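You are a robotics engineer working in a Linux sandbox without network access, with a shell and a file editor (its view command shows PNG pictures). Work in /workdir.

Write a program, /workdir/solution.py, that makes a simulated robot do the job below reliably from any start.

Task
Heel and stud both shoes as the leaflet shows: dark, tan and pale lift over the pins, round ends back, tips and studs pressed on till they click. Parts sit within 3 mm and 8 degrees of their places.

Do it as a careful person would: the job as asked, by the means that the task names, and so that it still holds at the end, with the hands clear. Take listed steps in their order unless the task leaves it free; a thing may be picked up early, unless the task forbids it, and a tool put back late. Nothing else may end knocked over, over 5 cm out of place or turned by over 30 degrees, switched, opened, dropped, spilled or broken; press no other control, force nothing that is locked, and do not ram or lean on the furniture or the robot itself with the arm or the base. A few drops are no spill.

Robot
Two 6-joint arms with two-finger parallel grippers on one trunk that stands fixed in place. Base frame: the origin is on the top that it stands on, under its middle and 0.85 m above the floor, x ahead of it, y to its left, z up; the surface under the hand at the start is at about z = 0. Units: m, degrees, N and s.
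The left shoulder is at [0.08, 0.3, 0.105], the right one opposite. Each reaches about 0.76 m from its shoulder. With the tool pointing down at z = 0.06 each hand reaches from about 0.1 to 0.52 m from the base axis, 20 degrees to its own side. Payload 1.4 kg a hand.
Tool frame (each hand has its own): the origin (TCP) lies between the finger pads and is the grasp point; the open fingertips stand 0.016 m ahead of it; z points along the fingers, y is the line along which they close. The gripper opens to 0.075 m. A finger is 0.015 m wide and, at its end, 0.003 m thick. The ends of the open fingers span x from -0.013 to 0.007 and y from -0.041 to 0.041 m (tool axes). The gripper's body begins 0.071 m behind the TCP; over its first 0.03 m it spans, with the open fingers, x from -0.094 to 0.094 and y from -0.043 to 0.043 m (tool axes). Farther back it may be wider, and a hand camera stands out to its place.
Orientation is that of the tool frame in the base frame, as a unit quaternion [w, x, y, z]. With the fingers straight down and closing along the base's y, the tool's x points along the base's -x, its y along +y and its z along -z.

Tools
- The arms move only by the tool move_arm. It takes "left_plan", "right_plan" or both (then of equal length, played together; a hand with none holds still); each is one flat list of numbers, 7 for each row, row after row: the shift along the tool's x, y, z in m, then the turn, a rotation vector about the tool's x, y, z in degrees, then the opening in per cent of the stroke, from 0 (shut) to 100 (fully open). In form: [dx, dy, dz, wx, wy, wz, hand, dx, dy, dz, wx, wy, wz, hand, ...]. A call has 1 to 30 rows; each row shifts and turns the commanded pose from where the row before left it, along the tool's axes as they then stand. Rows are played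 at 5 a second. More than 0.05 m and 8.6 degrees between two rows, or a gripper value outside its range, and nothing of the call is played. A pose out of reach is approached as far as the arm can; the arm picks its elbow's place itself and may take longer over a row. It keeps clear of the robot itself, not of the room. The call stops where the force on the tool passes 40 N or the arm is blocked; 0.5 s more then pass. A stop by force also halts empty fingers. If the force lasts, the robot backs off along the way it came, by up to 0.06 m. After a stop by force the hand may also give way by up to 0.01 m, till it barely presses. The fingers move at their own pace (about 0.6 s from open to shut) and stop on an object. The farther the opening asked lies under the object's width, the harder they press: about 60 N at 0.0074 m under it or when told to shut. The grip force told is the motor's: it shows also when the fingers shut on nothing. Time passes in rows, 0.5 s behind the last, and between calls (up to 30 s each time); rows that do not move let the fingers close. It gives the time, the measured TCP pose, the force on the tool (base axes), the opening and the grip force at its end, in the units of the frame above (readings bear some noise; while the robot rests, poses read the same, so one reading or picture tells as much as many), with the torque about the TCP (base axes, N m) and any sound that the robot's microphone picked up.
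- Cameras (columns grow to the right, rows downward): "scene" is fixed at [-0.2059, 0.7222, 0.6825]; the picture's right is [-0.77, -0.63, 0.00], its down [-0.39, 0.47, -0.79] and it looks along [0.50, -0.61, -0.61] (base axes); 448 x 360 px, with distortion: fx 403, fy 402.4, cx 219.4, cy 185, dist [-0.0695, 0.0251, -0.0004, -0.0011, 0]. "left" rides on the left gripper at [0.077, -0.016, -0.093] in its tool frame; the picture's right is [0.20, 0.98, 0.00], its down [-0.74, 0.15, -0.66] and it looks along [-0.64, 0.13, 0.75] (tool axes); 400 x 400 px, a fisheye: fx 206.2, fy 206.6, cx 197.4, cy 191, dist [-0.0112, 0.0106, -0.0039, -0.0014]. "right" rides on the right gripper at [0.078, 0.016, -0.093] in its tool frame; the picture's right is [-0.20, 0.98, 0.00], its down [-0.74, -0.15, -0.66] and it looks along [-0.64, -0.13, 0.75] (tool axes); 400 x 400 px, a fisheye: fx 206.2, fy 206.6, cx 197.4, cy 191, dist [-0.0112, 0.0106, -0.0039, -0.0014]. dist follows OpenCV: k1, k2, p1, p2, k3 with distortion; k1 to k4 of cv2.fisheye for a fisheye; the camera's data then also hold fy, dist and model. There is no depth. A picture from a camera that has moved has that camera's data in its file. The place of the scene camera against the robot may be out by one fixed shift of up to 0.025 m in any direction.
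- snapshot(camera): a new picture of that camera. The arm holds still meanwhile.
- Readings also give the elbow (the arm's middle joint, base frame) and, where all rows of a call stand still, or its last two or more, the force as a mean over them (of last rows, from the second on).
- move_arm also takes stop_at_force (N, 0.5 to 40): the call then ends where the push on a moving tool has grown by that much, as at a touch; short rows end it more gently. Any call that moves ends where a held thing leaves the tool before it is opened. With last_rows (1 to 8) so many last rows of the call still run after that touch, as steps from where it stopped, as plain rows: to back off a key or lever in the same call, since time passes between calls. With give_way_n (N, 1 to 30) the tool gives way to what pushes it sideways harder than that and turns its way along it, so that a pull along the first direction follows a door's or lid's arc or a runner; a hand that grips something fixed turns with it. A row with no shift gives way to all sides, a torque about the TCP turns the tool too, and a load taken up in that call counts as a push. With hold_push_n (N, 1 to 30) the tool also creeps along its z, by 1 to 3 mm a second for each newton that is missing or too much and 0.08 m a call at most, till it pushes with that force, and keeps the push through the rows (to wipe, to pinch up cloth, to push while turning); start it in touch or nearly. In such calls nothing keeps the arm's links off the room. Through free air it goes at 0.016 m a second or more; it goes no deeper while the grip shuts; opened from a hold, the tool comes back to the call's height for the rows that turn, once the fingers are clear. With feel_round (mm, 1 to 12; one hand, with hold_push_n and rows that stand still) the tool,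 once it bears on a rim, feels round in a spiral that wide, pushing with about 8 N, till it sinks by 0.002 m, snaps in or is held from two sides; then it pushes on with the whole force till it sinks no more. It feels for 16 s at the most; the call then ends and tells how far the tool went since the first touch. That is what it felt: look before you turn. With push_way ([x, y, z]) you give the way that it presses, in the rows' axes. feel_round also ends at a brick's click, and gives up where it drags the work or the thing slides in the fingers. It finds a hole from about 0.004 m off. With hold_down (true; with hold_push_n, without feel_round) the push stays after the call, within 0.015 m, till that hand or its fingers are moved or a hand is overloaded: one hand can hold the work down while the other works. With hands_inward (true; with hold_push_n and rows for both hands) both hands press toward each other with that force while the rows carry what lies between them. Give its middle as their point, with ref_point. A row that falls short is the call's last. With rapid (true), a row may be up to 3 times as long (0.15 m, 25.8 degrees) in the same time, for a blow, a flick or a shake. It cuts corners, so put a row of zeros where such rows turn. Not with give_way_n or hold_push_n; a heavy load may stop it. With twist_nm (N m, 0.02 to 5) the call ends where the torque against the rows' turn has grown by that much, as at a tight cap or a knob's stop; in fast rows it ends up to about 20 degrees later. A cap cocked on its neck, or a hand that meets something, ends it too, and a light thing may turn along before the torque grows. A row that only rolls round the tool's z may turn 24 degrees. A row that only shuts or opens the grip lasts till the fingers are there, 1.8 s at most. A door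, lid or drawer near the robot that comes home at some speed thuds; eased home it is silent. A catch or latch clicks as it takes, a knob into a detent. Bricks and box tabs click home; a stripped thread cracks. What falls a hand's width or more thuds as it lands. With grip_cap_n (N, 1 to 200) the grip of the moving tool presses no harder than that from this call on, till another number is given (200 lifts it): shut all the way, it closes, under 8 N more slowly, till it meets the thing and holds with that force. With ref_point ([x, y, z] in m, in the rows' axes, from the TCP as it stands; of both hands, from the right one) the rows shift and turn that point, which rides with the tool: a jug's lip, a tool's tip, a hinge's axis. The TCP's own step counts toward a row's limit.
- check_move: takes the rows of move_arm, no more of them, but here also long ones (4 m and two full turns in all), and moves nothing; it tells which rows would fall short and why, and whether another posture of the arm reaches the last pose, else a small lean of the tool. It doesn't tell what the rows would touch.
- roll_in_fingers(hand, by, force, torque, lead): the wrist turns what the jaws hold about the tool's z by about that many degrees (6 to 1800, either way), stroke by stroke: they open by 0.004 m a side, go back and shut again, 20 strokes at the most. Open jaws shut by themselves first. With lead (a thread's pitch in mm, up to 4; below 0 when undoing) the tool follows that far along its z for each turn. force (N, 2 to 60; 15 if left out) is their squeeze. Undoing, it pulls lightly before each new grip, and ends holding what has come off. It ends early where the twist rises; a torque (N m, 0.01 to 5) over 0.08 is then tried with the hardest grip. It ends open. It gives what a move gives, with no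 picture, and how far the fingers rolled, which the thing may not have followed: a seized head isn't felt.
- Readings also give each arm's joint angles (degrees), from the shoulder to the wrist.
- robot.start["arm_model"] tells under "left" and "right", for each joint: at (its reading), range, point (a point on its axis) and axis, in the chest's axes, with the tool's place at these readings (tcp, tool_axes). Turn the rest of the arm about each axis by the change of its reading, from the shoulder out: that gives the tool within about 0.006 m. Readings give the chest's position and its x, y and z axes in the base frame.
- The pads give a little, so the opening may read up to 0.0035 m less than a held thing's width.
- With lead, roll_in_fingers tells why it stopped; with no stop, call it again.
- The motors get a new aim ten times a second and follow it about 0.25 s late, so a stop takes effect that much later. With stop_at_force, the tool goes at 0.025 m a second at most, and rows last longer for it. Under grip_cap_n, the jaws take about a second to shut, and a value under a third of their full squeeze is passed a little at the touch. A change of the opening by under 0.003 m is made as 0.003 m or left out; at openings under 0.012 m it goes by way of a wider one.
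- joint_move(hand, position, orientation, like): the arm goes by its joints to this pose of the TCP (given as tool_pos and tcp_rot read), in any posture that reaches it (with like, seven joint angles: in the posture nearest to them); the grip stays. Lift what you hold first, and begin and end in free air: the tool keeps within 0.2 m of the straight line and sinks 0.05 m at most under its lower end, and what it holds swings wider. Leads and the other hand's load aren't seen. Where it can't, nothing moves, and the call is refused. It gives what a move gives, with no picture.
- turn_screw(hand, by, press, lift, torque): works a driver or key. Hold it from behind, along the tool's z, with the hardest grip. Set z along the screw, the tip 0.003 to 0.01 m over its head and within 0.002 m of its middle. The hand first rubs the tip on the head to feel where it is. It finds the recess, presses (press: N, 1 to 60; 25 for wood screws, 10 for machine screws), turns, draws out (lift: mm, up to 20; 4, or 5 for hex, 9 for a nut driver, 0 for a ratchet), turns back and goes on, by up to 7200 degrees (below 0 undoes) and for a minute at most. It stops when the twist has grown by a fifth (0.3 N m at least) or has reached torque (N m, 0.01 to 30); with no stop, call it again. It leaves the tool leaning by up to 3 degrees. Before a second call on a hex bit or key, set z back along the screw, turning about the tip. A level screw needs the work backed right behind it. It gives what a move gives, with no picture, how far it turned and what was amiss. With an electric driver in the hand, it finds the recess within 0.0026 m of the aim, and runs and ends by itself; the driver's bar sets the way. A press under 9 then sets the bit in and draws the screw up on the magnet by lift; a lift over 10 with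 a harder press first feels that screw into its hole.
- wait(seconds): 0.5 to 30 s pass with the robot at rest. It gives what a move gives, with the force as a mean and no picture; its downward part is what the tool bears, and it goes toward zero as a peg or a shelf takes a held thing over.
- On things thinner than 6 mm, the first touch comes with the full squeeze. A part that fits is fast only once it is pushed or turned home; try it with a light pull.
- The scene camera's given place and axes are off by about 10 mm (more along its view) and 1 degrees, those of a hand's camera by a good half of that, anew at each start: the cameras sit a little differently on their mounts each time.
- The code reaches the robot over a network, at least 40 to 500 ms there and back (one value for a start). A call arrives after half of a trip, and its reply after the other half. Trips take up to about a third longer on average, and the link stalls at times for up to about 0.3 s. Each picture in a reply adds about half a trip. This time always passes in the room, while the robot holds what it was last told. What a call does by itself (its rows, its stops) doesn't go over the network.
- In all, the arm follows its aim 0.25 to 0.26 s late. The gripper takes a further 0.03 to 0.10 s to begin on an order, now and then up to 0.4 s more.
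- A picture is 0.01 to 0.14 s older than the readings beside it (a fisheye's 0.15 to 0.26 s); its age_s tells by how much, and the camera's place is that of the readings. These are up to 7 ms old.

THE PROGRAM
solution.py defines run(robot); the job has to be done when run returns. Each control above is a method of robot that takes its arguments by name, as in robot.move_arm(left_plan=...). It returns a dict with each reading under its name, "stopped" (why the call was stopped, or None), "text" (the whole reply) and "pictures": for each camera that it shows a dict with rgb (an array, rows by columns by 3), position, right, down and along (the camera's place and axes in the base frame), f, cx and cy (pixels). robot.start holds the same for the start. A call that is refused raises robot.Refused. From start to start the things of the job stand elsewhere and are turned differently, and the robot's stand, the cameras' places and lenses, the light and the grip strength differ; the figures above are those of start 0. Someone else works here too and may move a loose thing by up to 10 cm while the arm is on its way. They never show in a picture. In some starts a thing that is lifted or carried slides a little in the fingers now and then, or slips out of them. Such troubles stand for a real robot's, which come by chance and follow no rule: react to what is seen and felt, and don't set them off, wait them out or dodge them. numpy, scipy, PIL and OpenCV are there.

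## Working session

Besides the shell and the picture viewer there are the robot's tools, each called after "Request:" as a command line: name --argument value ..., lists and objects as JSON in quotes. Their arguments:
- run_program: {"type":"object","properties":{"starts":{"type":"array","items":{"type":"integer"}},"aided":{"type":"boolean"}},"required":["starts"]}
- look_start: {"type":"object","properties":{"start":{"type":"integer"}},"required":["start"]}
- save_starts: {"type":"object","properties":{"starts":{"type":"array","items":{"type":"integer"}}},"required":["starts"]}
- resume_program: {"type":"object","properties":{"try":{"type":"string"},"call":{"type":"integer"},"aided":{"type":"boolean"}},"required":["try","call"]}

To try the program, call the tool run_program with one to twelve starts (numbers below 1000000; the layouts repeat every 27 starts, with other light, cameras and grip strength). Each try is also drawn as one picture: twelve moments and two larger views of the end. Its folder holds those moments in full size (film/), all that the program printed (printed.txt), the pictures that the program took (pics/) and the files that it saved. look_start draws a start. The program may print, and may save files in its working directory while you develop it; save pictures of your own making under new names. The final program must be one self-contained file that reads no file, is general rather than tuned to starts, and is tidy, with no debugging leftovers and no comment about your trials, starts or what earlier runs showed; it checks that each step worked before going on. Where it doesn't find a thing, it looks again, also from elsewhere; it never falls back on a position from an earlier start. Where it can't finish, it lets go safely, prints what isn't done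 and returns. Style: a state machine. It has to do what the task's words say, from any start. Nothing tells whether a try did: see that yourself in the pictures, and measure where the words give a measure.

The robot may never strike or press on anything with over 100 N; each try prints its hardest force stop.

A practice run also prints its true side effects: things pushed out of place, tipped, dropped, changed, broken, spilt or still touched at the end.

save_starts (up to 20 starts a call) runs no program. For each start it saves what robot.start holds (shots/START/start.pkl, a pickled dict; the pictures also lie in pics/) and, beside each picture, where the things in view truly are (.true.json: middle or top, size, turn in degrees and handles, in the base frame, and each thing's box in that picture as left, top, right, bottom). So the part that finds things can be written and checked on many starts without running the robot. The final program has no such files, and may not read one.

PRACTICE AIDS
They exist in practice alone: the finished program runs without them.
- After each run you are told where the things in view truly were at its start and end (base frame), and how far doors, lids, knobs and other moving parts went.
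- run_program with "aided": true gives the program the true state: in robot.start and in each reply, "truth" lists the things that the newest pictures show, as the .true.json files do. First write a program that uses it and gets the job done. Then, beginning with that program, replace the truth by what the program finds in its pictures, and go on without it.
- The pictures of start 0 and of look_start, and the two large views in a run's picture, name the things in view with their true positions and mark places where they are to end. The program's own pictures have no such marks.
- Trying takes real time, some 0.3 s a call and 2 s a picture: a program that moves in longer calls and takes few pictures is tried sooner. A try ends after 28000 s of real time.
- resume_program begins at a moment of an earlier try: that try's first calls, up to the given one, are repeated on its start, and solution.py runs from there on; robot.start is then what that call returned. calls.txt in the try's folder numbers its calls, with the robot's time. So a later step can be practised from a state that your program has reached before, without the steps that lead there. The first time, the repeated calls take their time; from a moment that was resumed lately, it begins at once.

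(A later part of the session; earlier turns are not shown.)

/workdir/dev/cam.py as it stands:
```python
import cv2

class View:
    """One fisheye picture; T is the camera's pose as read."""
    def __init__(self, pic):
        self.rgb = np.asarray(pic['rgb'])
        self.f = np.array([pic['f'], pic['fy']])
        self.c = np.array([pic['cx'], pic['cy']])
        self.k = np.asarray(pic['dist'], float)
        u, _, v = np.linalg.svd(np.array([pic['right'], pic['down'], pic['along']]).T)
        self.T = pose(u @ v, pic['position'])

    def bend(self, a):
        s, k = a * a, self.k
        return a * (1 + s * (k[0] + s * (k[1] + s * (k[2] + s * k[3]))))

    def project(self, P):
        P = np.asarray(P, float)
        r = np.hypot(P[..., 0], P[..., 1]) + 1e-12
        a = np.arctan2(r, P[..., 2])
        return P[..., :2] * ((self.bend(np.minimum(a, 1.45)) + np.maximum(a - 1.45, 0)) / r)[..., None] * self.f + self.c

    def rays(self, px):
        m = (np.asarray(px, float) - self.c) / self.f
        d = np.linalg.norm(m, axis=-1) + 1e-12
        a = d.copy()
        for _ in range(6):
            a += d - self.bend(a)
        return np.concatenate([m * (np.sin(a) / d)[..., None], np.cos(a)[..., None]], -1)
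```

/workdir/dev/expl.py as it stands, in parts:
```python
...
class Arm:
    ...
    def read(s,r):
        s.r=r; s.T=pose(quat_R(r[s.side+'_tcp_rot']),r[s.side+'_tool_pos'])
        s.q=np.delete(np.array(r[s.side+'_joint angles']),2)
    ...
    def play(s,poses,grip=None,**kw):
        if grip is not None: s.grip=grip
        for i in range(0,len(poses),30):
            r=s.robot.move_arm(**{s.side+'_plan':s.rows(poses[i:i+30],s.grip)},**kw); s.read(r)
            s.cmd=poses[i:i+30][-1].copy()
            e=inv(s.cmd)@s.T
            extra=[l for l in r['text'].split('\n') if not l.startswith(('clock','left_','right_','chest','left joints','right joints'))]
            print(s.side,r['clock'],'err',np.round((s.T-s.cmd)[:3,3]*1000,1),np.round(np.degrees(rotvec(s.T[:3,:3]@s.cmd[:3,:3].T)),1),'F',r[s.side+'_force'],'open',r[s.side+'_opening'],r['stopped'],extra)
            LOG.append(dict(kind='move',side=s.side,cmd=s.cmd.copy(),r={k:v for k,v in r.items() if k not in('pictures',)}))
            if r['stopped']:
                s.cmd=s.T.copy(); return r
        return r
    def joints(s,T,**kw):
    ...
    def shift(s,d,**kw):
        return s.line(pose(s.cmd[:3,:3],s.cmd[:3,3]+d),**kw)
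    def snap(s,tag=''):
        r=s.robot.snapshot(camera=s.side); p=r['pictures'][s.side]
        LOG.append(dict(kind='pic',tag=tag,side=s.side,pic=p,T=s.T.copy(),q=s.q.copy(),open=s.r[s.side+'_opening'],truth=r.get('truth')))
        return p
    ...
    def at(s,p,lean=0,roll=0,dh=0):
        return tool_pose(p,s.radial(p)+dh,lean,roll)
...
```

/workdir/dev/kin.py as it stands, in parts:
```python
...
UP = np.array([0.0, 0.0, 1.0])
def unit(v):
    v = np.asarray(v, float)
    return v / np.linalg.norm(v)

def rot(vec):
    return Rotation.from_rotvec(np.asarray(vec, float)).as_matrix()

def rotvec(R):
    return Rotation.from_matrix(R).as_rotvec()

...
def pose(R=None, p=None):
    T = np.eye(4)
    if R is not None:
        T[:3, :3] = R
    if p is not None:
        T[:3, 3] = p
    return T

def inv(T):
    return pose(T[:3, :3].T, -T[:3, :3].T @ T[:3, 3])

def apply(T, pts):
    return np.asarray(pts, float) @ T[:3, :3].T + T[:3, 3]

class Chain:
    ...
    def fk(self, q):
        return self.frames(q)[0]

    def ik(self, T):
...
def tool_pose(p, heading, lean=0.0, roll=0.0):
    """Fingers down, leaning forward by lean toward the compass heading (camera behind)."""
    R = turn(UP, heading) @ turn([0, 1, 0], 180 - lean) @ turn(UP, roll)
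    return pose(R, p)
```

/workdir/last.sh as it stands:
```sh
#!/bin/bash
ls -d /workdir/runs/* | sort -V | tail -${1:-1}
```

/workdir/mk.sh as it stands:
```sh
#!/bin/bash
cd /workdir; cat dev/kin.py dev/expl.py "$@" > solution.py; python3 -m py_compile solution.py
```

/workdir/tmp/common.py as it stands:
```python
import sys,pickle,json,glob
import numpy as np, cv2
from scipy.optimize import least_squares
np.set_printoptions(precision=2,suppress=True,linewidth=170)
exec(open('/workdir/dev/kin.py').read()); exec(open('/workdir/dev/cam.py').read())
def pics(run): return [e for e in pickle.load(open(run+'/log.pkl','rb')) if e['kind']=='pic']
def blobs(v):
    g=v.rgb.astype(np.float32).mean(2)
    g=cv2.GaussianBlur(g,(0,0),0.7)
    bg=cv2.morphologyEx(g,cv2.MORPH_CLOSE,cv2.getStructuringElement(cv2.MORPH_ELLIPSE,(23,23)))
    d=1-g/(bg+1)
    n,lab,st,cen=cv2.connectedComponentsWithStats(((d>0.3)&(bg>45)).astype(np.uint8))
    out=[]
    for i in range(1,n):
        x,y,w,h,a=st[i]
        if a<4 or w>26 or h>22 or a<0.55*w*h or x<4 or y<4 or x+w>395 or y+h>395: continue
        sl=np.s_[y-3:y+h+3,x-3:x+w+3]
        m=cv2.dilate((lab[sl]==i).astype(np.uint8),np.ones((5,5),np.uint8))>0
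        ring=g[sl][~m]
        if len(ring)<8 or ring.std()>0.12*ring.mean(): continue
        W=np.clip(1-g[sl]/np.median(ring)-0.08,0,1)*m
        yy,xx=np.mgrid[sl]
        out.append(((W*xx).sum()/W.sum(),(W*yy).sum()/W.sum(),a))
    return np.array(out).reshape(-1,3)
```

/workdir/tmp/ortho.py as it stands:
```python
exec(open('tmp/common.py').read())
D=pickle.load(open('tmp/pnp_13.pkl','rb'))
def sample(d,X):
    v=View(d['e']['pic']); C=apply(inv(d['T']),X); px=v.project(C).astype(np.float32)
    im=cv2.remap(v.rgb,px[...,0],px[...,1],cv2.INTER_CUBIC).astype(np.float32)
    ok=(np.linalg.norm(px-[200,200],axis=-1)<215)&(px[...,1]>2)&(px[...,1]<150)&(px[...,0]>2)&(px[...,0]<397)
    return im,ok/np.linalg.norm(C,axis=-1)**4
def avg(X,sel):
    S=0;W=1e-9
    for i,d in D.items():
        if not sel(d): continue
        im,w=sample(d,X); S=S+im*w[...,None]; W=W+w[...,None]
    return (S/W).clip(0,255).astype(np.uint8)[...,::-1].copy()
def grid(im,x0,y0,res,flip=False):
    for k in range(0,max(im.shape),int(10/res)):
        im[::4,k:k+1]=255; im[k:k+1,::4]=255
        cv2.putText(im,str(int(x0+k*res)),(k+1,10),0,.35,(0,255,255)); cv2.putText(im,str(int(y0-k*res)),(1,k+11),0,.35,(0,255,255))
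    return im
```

View /workdir/tmp/a.png

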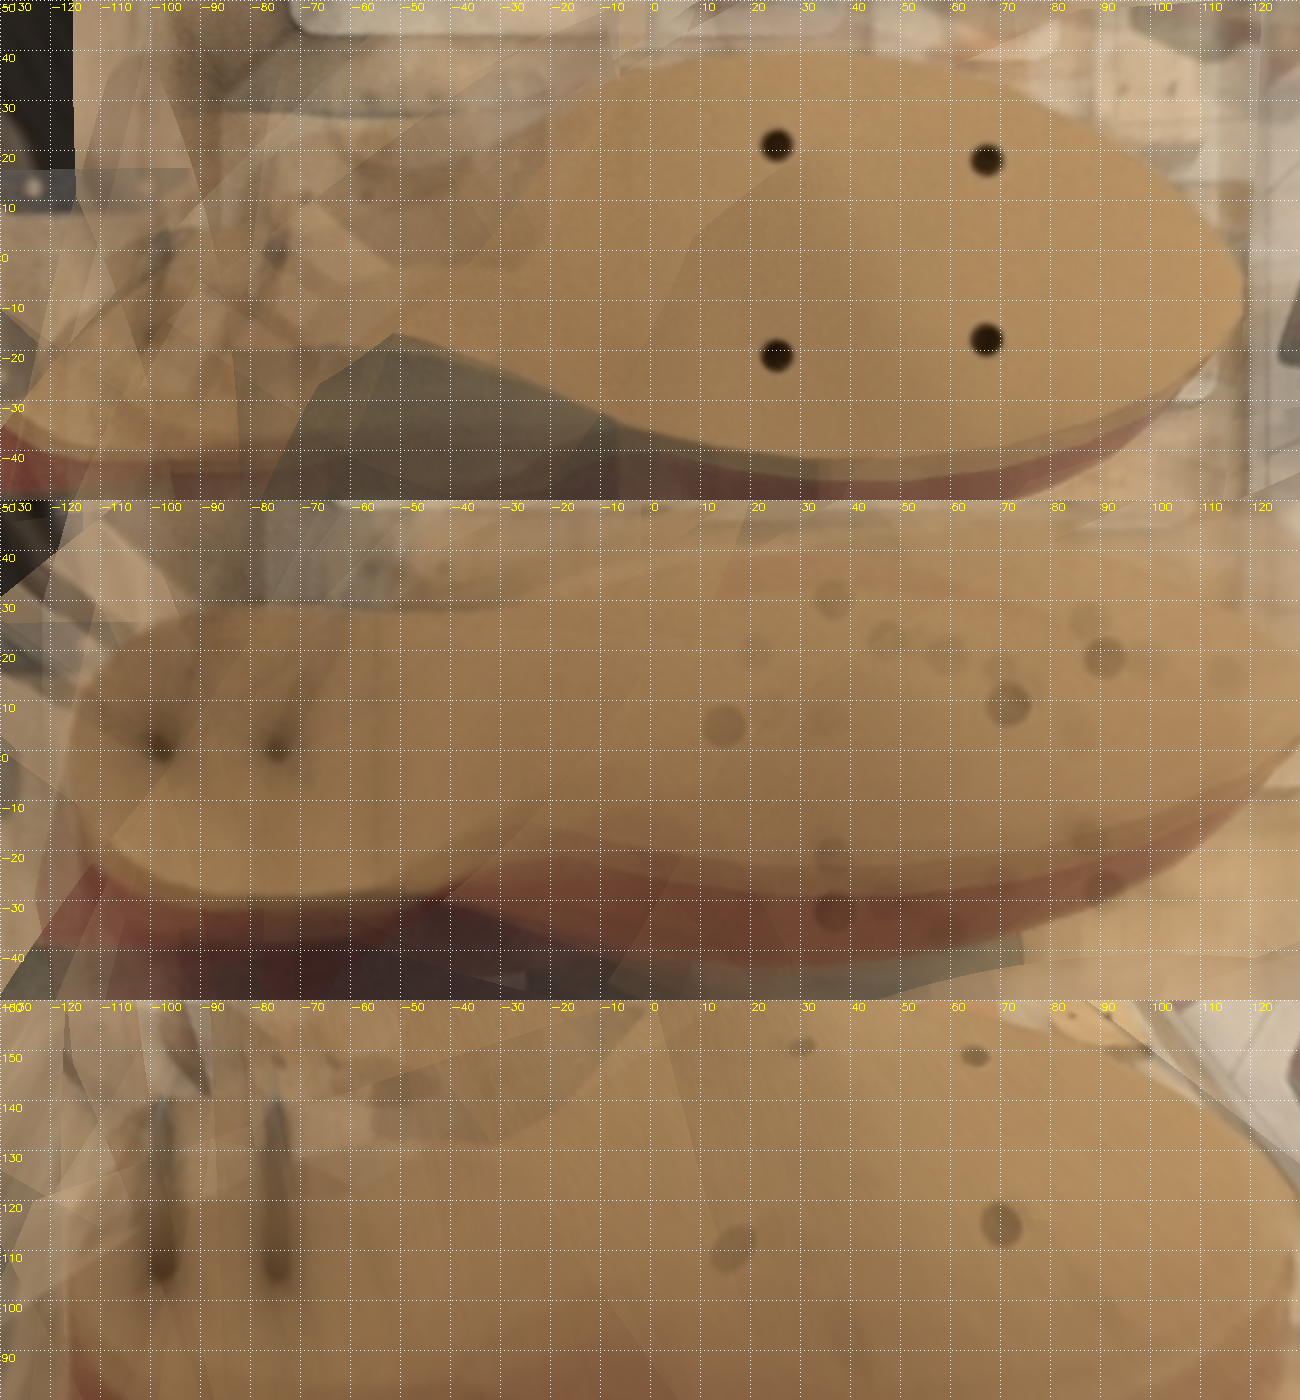

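```bash
cd /workdir; cat > tmp/t.py <<'E'
exec(open('tmp/ortho.py').read())
res=0.16; sel=lambda d:d['e']['tag'] in('board','start') and d['e']['side']=='left'
xs=np.arange(-35,35,res); ys=np.arange(35,-35,-res); ims=[]
for cx,cy,z in ((311.75,267.9,18),(311.69,362.96,18),(395.9,362.94,18),(357,458,17)):
    X=np.stack(np.broadcast_arrays(cx+xs[None],cy+ys[:,None],z),-1)/1000
    im=avg(X,sel); im=(255*(im/255.)**0.7).astype(np.uint8); ims.append(grid(im,-35,35,res))
top=np.hstack(ims)
# studs: crops from rack pictures
truth=json.load(open('shots/13/pics/000_scene.true.json'))['things']
studs=[t for t in truth if 'stud' in t['name']]
rows=[]
for t in (studs[2],studs[3],studs[5]):
    c=np.array(t['centre']); L=[]
    for i,d in D.items():
        if d['e']['side']!='right': continue
        C=apply(inv(d['T']),c); v=View(d['e']['pic']); px=v.project(C)
        if 20<px[1]<150 and np.linalg.norm(px-200)<195: L.append((np.linalg.norm(C),i))
    row=[]
    for dist,i in sorted(L)[:8]:
        d=D[i]; w=unit(c-d['T'][:3,3]); u=unit(np.cross(w,UP)); vv=np.cross(w,u); g=np.linspace(-.018,.018,219)
        im,_=sample(d,c+g[None,:,None]*u+g[:,None,None]*vv); im=(255*(im.clip(0,255)/255.)**0.6).astype(np.uint8)[...,::-1].copy()
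        cv2.putText(im,'t%d d%d el%d'%(t['tilt'],dist*1000,np.degrees(np.arcsin(-w[2]))),(2,12),0,.4,(0,255,255)); row.append(im)
    while len(row)<8: row.append(row[0]*0)
    rows.append(np.hstack(row))
cv2.imwrite('tmp/a.png',np.vstack([top]+rows))
E
python3 tmp/t.py
```

```text
(no output)
```

View /workdir/tmp/a.png

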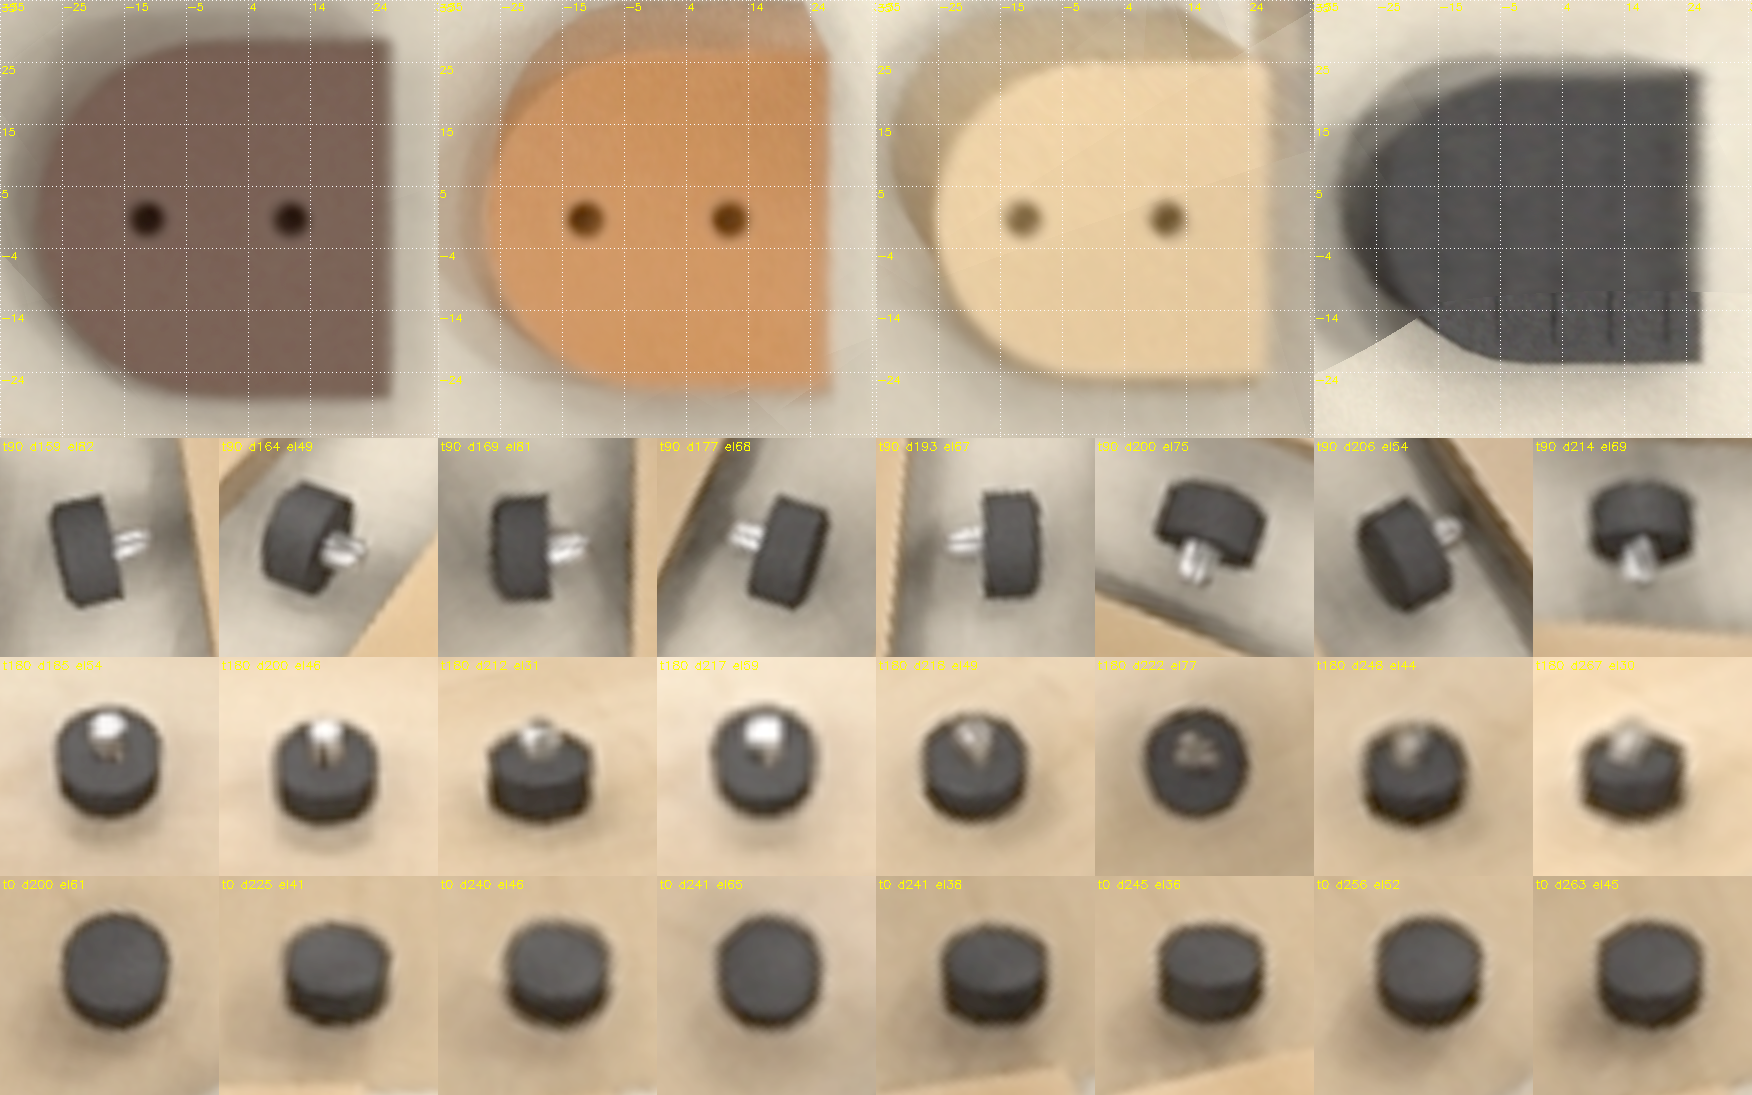

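```bash
cd /workdir
python3 - <<'E'
import re
s=open('dev/expl.py').read()
s=s.replace("LOG=[]\n","LOG=[]\nOUT=open('verbose.txt','w')\ndef note(*a): print(*a,file=OUT,flush=True)\n",1).replace("print(s.side,r['clock']","note(s.side,r['clock']")
open('dev/expl.py','w').write(s)
E
cat > tmp/t.py <<'E'
exec(open('tmp/common.py').read())
for side in('left','right'):
  out=[]
  for s in range(27):
    d=pickle.load(open(f'shots/{s}/start.pkl','rb')); q=d[side+'_tcp_rot']
    T=pose(Rotation.from_quat([*q[1:],q[0]]).as_matrix(),d[side+'_tool_pos']); v=View(d['pictures'][side]); C=inv(T)@v.T
    out.append(np.r_[C[:3,3]*1000,np.degrees(rotvec(C[:3,:3])),v.f,v.c,v.k*100])
  out=np.array(out); print(out.mean(0),out.std(0),sep='\n')
E
python3 tmp/t.py
cat > dev/e3.py <<'E'
def main(robot):
    L,R=Arm(robot,'left'),Arm(robot,'right')
    L.joints(L.at([0.30,0.30,0.23],25)); R.joints(R.at([0.30,-0.28,0.23],25))
    R.joints(tool_pose([0.27,-0.05,0.27],70,75))
    L.joints(tool_pose([0.30,0.10,0.21],-40,25))
    for k,(h,lean,roll) in enumerate(((-40,25,0),(-40,25,30),(-40,25,60),(-40,25,90),(-40,25,-30),(-40,25,-60),(-40,25,-90),(-60,50,0),(-60,50,-60),(-60,50,60))):
        L.joints(tool_pose([0.30,0.08,0.20],h,lean,roll),grip=100); robot.wait(seconds=0.5); R.snap('g%d'%k); L.snap('self')
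    L.joints(tool_pose([0.30,0.08,0.20],-20,25,0))
    for g in (100,75,50,25,0):
        L.play([L.cmd]*4,grip=g); R.snap('o%d'%g); L.snap('self')
    L.joints(L.at([0.30,0.30,0.23],25))
    R.joints(R.at([0.30,-0.28,0.23],25)); R.joints(R.at([0.28,-0.25,0.10],-10))
    L.joints(L.at([0.28,0.33,0.10],-10))
    for g in (100,75,50,25,0):
        L.play([L.cmd]*4,grip=g); R.play([R.cmd]*4,grip=g); R.snap('self'); L.snap('self')
E
./mk.sh dev/e3.py
```

```text
[ 77.61 -15.97 -93.67 -34.33 -27.95  74.73 206.2  206.6  197.4  191.    -1.12   1.06  -0.39  -0.14]
[0.5  0.55 0.2  0.07 0.07 0.07 0.   0.   0.   0.   0.   0.   0.   0.  ]
[ 77.35  16.09 -93.89 -29.49 -36.25  96.82 206.2  206.6  197.4  191.    -1.12   1.06  -0.39  -0.14]
[0.48 0.55 0.18 0.1  0.08 0.06 0.   0.   0.   0.   0.   0.   0.   0.  ]
```

Request:
run_program --starts '[13]' --aided true

```text
start 13: the program ran to its end; ended at 99 s after 84 calls; force stops 0; side effects: none; picture: runs/007_start13/film.png
truly, at the start (base frame, m): shoe jack middle [0.235, 0.058, 0.07], turned -90.0 degrees; dark heel lift middle [0.19, 0.356, 0.013], turned -139.0 degrees; tan heel lift middle [0.311, 0.363, 0.013], turned -90.0 degrees; pale heel lift middle [0.395, 0.363, 0.013], turned -90.0 degrees; dark heel lift middle [0.309, 0.268, 0.013], turned -90.0 degrees; tan heel lift middle [0.394, 0.268, 0.013], turned -90.0 degrees; pale heel lift middle [0.228, 0.268, 0.013], turned -90.0 degrees; rubber heel tip middle [0.276, 0.471, 0.013], turned -58.0 degrees; sole stud middle [0.171, -0.171, 0.008], turned 81.0 degrees; sole stud middle [0.164, -0.206, 0.008], turned 25.0 degrees; sole stud middle [0.252, -0.246, 0.017], turned 94.0 degrees; sole stud middle [0.367, -0.311, 0.008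], turned 171.0 degrees; rubber heel tip middle [0.357, 0.458, 0.013], turned -90.0 degrees; sole stud middle [0.361, -0.249, 0.008], turned 150.0 degrees; sole stud middle [0.303, -0.142, 0.008], turned 124.0 degrees; sole stud middle [0.231, -0.401, 0.008], turned -24.0 degrees
truly, at the end (base frame, m): shoe jack middle [0.235, 0.058, 0.07], turned -90.0 degrees; dark heel lift middle [0.19, 0.356, 0.013], turned -139.0 degrees; tan heel lift middle [0.311, 0.363, 0.013], turned -90.0 degrees; pale heel lift middle [0.395, 0.363, 0.013], turned -90.0 degrees; dark heel lift middle [0.309, 0.268, 0.013], turned -90.0 degrees; tan heel lift middle [0.394, 0.268, 0.013], turned -90.0 degrees; pale heel lift middle [0.228, 0.268, 0.013], turned -90.0 degrees; rubber heel tip middle [0.276, 0.471, 0.013], turned -58.0 degrees; sole stud middle [0.171, -0.171, 0.008], turned 81.0 degrees; sole stud middle [0.164, -0.206, 0.008], turned 25.0 degrees; sole stud middle [0.252, -0.246, 0.017], turned 94.0 degrees; sole stud middle [0.367, -0.311, 0.008], turned 171.0 degrees; rubber heel tip middle [0.357, 0.458, 0.013], turned -90.0 degrees; sole stud middle [0.361, -0.249, 0.008], turned 150.0 degrees; sole stud middle [0.303, -0.142, 0.008], turned 124.0 degrees; sole stud middle [0.231, -0.401, 0.008], turned -24.0 degrees
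```

```bash
cd /workdir; grep -v "None \[\]" $(./last.sh)/verbose.txt; python3 - <<'E'
import pickle,cv2,numpy as np,glob
run=sorted(glob.glob('runs/*'))[-1]
log=[e for e in pickle.load(open(run+'/log.pkl','rb')) if e['kind']=='pic']
ims=[]
for i in (0,2,4,6,8,10,12,14,16,18,20,28):
    im=log[i]['pic']['rgb'][30:330,50:350,::-1]; im=(255*(im/255.)**.65).astype(np.uint8)
    ims.append(cv2.resize(im,(480,480),interpolation=cv2.INTER_CUBIC)[::-1,::-1])
cv2.imwrite('tmp/a.png',np.vstack([np.hstack(ims[i:i+4]) for i in (0,4,8)]))
E
```

```text
(no output)
```

View /workdir/tmp/a.png

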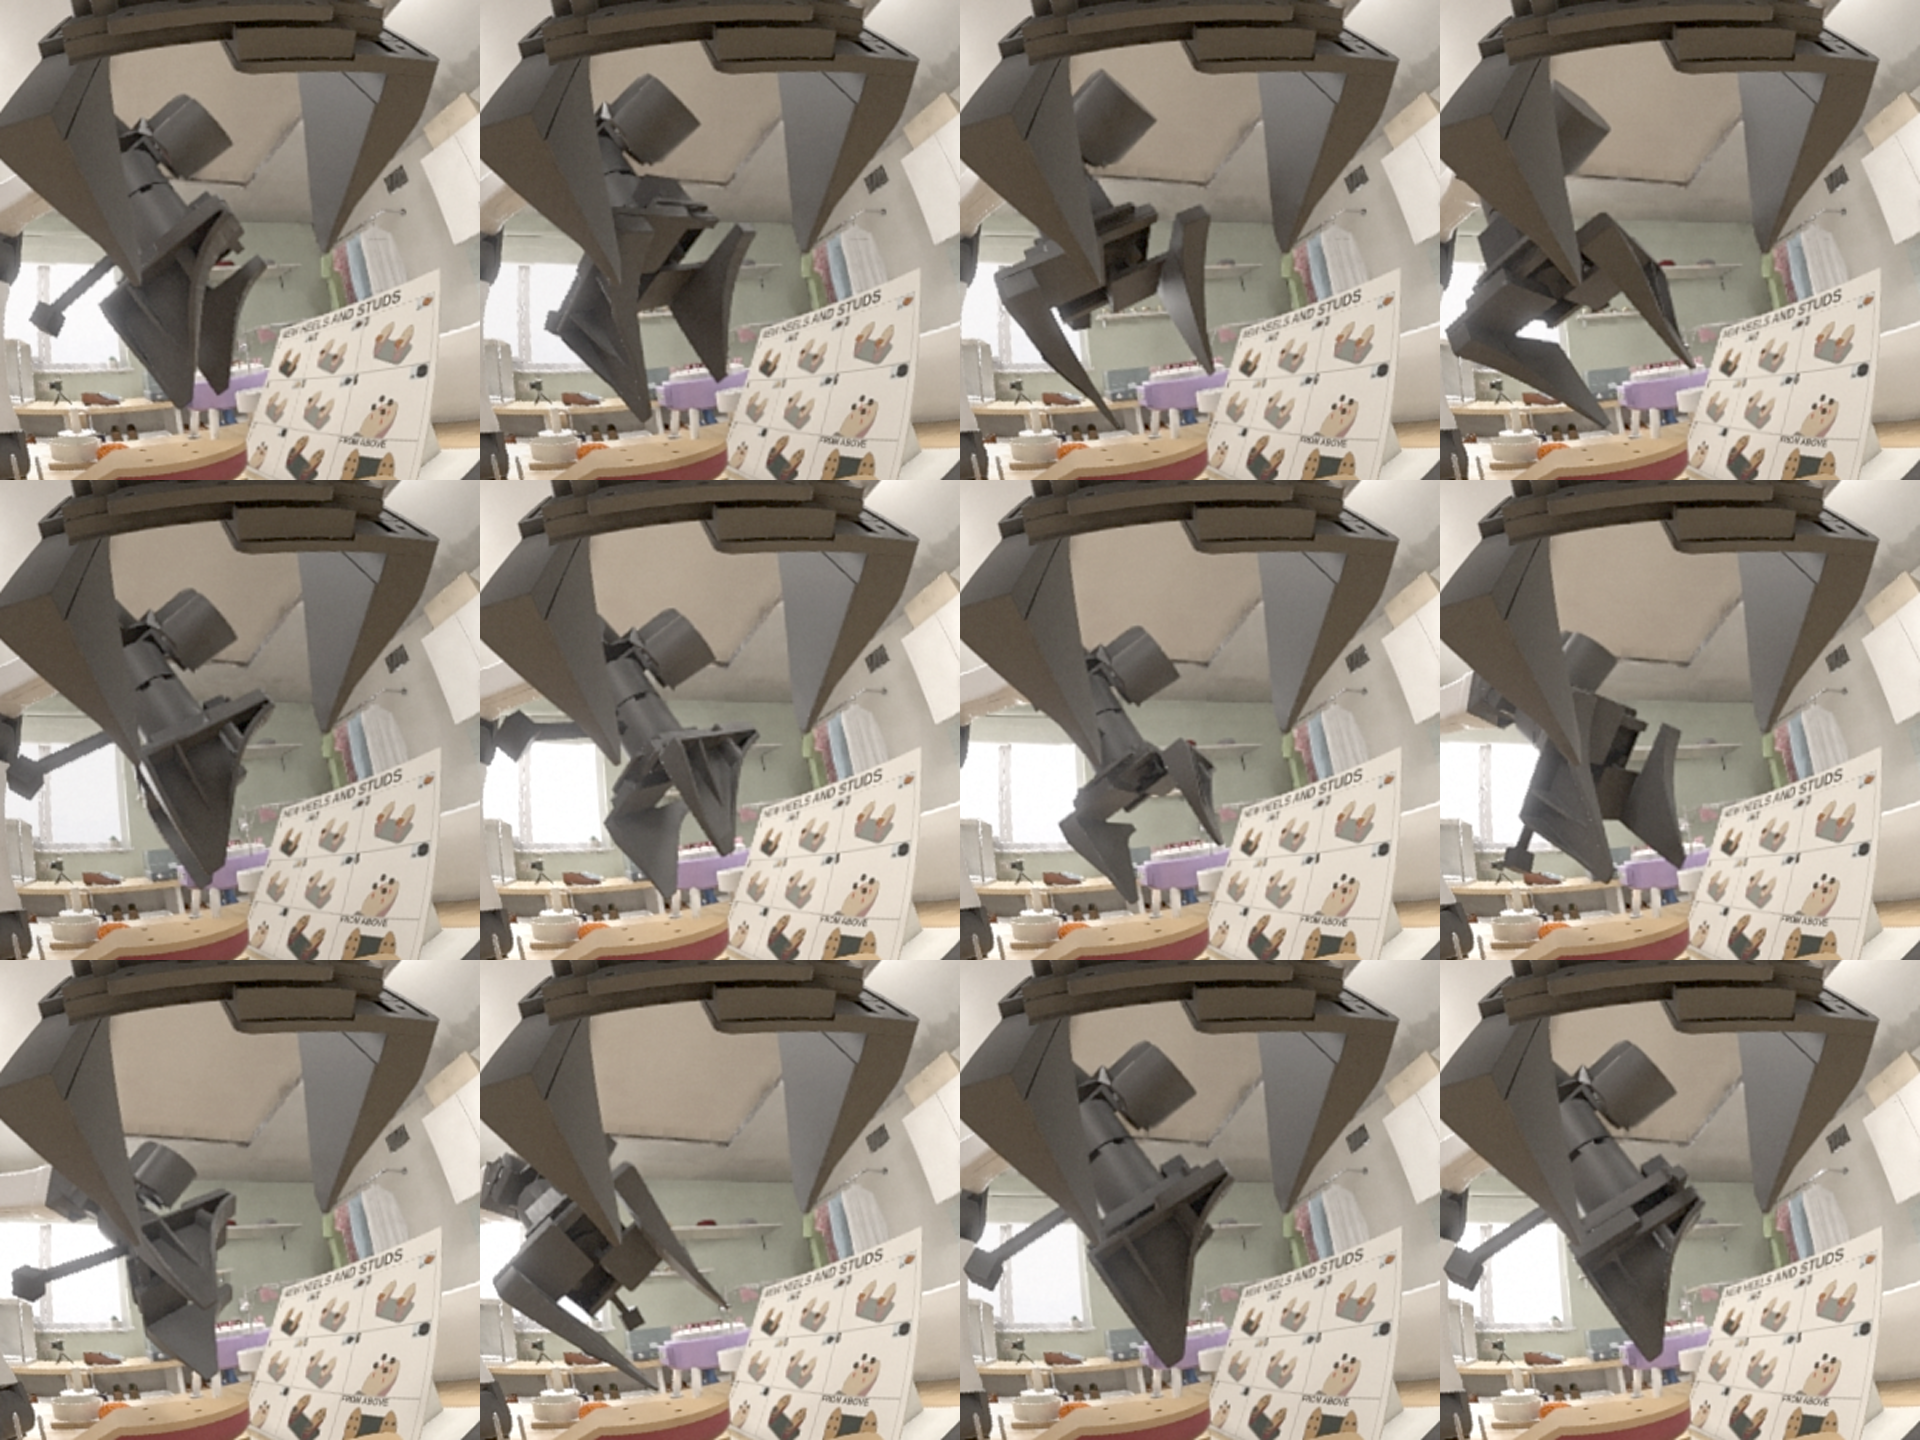

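```bash
cd /workdir; cat > tmp/t.py <<'E'
exec(open('tmp/common.py').read())
CH={s:Chain(s) for s in('left','right')}
K={'left':(np.array([0.05,0.56,-0.37,-2.,0.27,3.]),np.array([-0.96,0.22,0.06,-2.77,-2.4,-7.53]),np.array([-7.21,0.57,-0.57])),
'right':(np.array([0.6,0.28,-0.78,2.69,0.75,-3.02]),np.array([-0.52,-0.1,-0.11,-4.28,4.56,-1.37]),np.array([8.97,2.13,-6.65]))}
def tool(e):
    o,m,b=K[e['side']]; ch=CH[e['side']]; return pose(None,b/1000)@ch.fk(ch.ik(e['T'])+o)
def cam(e):
    o,m,b=K[e['side']]; v=View(e['pic']); return tool(e)@inv(e['T'])@v.T@pose(rot(np.radians(m[:3])),m[3:]/1000)
P=pics('runs/007_start13'); res=0.4
def ortho(i,X):
    v=View(P[i]['pic']); px=v.project(apply(inv(cam(P[i]))@tool(P[i+1]),X/1000)).astype(np.float32)
    im=cv2.remap(v.rgb,px[...,0],px[...,1],cv2.INTER_CUBIC); im=(255*(im/255.)**.55).astype(np.uint8)[...,::-1].copy()
    for k in range(0,max(im.shape),50):
        im[::4,k:k+1]=255; im[k:k+1,::4]=255
        cv2.putText(im,str(int(-120+k*res)),(k+1,10),0,.35,(0,255,255)); cv2.putText(im,str(int(-220+k*res)),(1,k+11),0,.35,(0,255,255))
    return im
a=np.arange(-120,120,res); z=np.arange(-220,30,res)
ims=[ortho(28,np.stack(np.broadcast_arrays(a[None],-5,z[:,None]),-1)),ortho(4,np.stack(np.broadcast_arrays(-90,a[None],z[:,None]),-1)),ortho(12,np.stack(np.broadcast_arrays(-5,a[None],z[:,None]),-1))]
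cv2.imwrite('tmp/a.png',np.hstack(ims))
import matplotlib
E
python3 tmp/t.py 2>&1 | tail -1
cat > tmp/t2.py <<'E'
exec(open('tmp/common.py').read())
def quat_R(q): return Rotation.from_quat([q[1],q[2],q[3],q[0]]).as_matrix()
for run in('runs/006_start0','runs/006_start13'):
  log=pickle.load(open(run+'/log.pkl','rb'))
  for side in('left','right'):
    ch=Chain(side); E=[e for e in log if e['kind']=='move' and e['side']==side]
    c=np.array([ch.ik(e['cmd']) for e in E]); q=np.array([np.delete(e['r'][side+'_joint angles'],2) for e in E])
    lag=(c-q)[1:]; d=np.diff(c,axis=0)
    print(side,'pos',np.array([lag[d[:,j]>3,j].mean() for j in range(6)]),np.array([lag[d[:,j]>3,j].std() for j in range(6)]),'neg',np.array([lag[d[:,j]<-3,j].mean() for j in range(6)]),np.array([lag[d[:,j]<-3,j].std() for j in range(6)]))
    # drift between the move's reading and the later one
    dd=[e['q']-np.delete(log[i-1]['r'][side+'_joint angles'],2) for i,e in enumerate(log) if e['kind']=='pic' and e['side']==side and log[i-1]['kind']=='move']
    print('   drift',np.std(dd,axis=0))
E
python3 tmp/t2.py
```

```text
ModuleNotFoundError: No module named 'matplotlib'
left pos [0.37 0.41 0.74 0.23 0.53 0.3 ] [0.2  0.25 0.44 0.24 0.17 0.19] neg [-0.29 -0.56 -0.32 -0.63 -0.56 -0.4 ] [0.18 0.32 0.35 0.37 0.15 0.22]
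   drift [0.12 6.12 3.22 0.89 0.12 0.07]
right pos [0.44 0.79 0.62 0.33 0.54 0.6 ] [0.23 0.28 0.29 0.26 0.17 0.25] neg [-0.17 -0.45 -0.63 -0.58 -0.45 -0.29] [0.17 0.18 0.45 0.24 0.2  0.2 ]
   drift [0.08 0.11 0.18 0.07 0.06 0.08]
left pos [0.36 0.5  0.8  0.34 0.48 0.52] [0.14 0.27 0.21 0.24 0.16 0.19] neg [-0.29 -0.5  -0.56 -0.73 -0.45 -0.44] [0.18 0.27 0.38 0.22 0.19 0.2 ]
   drift [0.13 6.07 3.16 0.94 0.12 0.14]
right pos [0.32 0.74 0.56 0.51 0.5  0.55] [0.16 0.29 0.33 0.29 0.15 0.24] neg [-0.24 -0.5  -0.71 -0.52 -0.51 -0.37] [0.13 0.18 0.45 0.39 0.14 0.23]
   drift [0.1  0.08 0.1  0.06 0.05 0.09]
```

View /workdir/tmp/a.png

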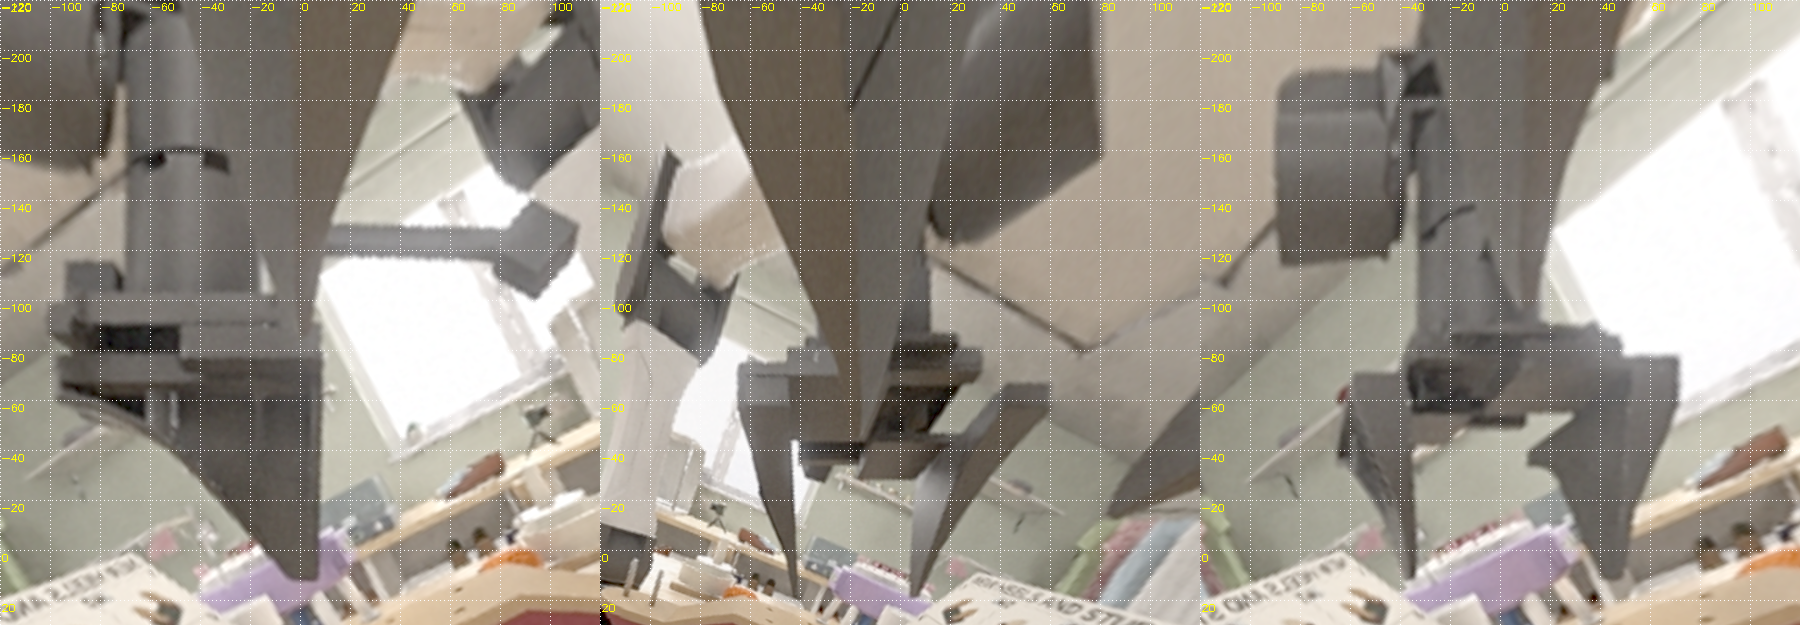

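```bash
cd /workdir
cat > dev/e4.py <<'E'
def main(robot):
    L,R=Arm(robot,'left'),Arm(robot,'right'); rng=np.random.default_rng(0)
    R.joints(R.at([0.30,-0.28,0.23],25)); R.joints(R.at([0.28,0.0,0.25],40))
    T0=R.at([0.29,0.16,0.185],38); R.joints(T0); R.snap('arrive')
    for k in range(4):
        R.read(robot.wait(seconds=0.5)); R.snap('wait')
    for k in range(3):
        R.play([R.cmd]*2); R.snap('zero')
    y=T0[:3,1]; f=unit(np.cross(y,UP))
    for name,d in (('y',y),('f',f),('z',UP)):
        for sg in [1]*7+[-1]*12+[1]*5:
            R.shift(d*sg*0.001); R.snap(name)
    q0=R.ch.ik(T0)
    for k in range(6):
        R.joints(R.ch.fk(q0+rng.uniform(-1,1,6)*[3,1,1,1,3,3]+[0,-2,0,0,0,0]))
        amp=np.array([1.2,-1.0,0.85,-0.7,0.6,-0.5,0.4,-0.3,0.2,-0.1,0]) if k%2 else np.repeat([1.0,-0.75,0.55,-0.4,0.25,-0.1,0],2)
        R.play([R.ch.fk(q0)]+[R.ch.fk(q0+a*np.array([.6,1,-1,1,1,1])) for a in amp]); R.snap('dither%d'%(k%2))
E
./mk.sh dev/e4.py
cat > tmp/t4.py <<'E'
exec(open('tmp/common.py').read())
import warnings; warnings.simplefilter('ignore')
run=sys.argv[1]
log=pickle.load(open(run+'/log.pkl','rb')); ch=Chain('right')
o,m,b=(np.array([0.6,0.28,-0.78,2.69,0.75,-3.02]),np.array([-0.52,-0.1,-0.11,-4.28,4.56,-1.37]),np.array([8.97,2.13,-6.65]))
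M=np.array([[.235+x,.158+s*w,.135] for x,w in((.025,.021),(.067,.018)) for s in(1,-1)]); first=None
for e in log:
    if e['kind']=='move': mv=e; continue
    v=View(e['pic']); C=inv(e['T'])@v.T@pose(rot(np.radians(m[:3])),m[3:]/1000)
    if first is None: C0=C
    T=pose(None,b/1000)@ch.fk(ch.ik(v.T@inv(inv(e['T'])@v.T))+o); bl=blobs(v)[:,:2]
    px=v.project(apply(inv(T@C0),M)); D=np.linalg.norm(px[:,None]-bl[None],axis=2); k=D.min(1)<7; ob=bl[D.argmin(1)][k]
    x=least_squares(lambda x:np.r_[(v.project(apply(inv(pose(rot(x[:3])@T[:3,:3],T[:3,3]+x[3:])@C0),M[k]))-ob).ravel()/.05,x[:3]/.003,x[3:]/.003],np.zeros(6)).x
    true=T[:3,3]+x[3:]
    if first is None: first=(mv['cmd'],true-e['T'][:3,3]); y=mv['cmd'][:3,1]; B=np.array([y,unit(np.cross(y,UP)),UP]); p0=mv['cmd'][:3,3]
    print('%-7s'%e['tag'],k.sum(),'cmd',np.round(B@(mv['cmd'][:3,3]-p0)*1000,1),'read',np.round(B@(e['T'][:3,3]-p0)*1000,1),'true',np.round(B@(true-first[1]-p0)*1000,1),'lag',np.round(ch.ik(mv['cmd'])-ch.ik(e['T']),2))
E
```

```text
(no output)
```

Request:
run_program --starts '[13]' --aided true

```text
start 13: the program ran to its end; ended at 148 s after 180 calls; force stops 0; side effects: none; picture: runs/008_start13/film.png
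truly, at the start (base frame, m): shoe jack middle [0.235, 0.058, 0.07], turned -90.0 degrees; dark heel lift middle [0.19, 0.356, 0.013], turned -139.0 degrees; tan heel lift middle [0.311, 0.363, 0.013], turned -90.0 degrees; pale heel lift middle [0.395, 0.363, 0.013], turned -90.0 degrees; dark heel lift middle [0.309, 0.268, 0.013], turned -90.0 degrees; tan heel lift middle [0.394, 0.268, 0.013], turned -90.0 degrees; pale heel lift middle [0.228, 0.268, 0.013], turned -90.0 degrees; rubber heel tip middle [0.276, 0.471, 0.013], turned -58.0 degrees; sole stud middle [0.171, -0.171, 0.008], turned 81.0 degrees; sole stud middle [0.164, -0.206, 0.008], turned 25.0 degrees; sole stud middle [0.252, -0.246, 0.017], turned 94.0 degrees; sole stud middle [0.367, -0.311, 0.008], turned 171.0 degrees; rubber heel tip middle [0.357, 0.458, 0.013], turned -90.0 degrees; sole stud middle [0.361, -0.249, 0.008], turned 150.0 degrees; sole stud middle [0.303, -0.142, 0.008], turned 124.0 degrees; sole stud middle [0.231, -0.401, 0.008], turned -24.0 degrees
truly, at the end (base frame, m): shoe jack middle [0.235, 0.058, 0.07], turned -90.0 degrees; dark heel lift middle [0.19, 0.356, 0.013], turned -139.0 degrees; tan heel lift middle [0.311, 0.363, 0.013], turned -90.0 degrees; pale heel lift middle [0.395, 0.363, 0.013], turned -90.0 degrees; dark heel lift middle [0.309, 0.268, 0.013], turned -90.0 degrees; tan heel lift middle [0.394, 0.268, 0.013], turned -90.0 degrees; pale heel lift middle [0.228, 0.268, 0.013], turned -90.0 degrees; rubber heel tip middle [0.276, 0.471, 0.013], turned -58.0 degrees; sole stud middle [0.252, -0.246, 0.017], turned 94.0 degrees; sole stud middle [0.367, -0.311, 0.008], turned 171.0 degrees; rubber heel tip middle [0.357, 0.458, 0.013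], turned -90.0 degrees; sole stud middle [0.361, -0.249, 0.008], turned 150.0 degrees; sole stud middle [0.303, -0.142, 0.008], turned 124.0 degrees; sole stud middle [0.231, -0.401, 0.008], turned -24.0 degrees; sole stud middle [0.254, -0.32, 0.017], turned -87.0 degrees; shoe leaflet middle [0.55, 0.258, 0.133], turned -90.0 degrees
```

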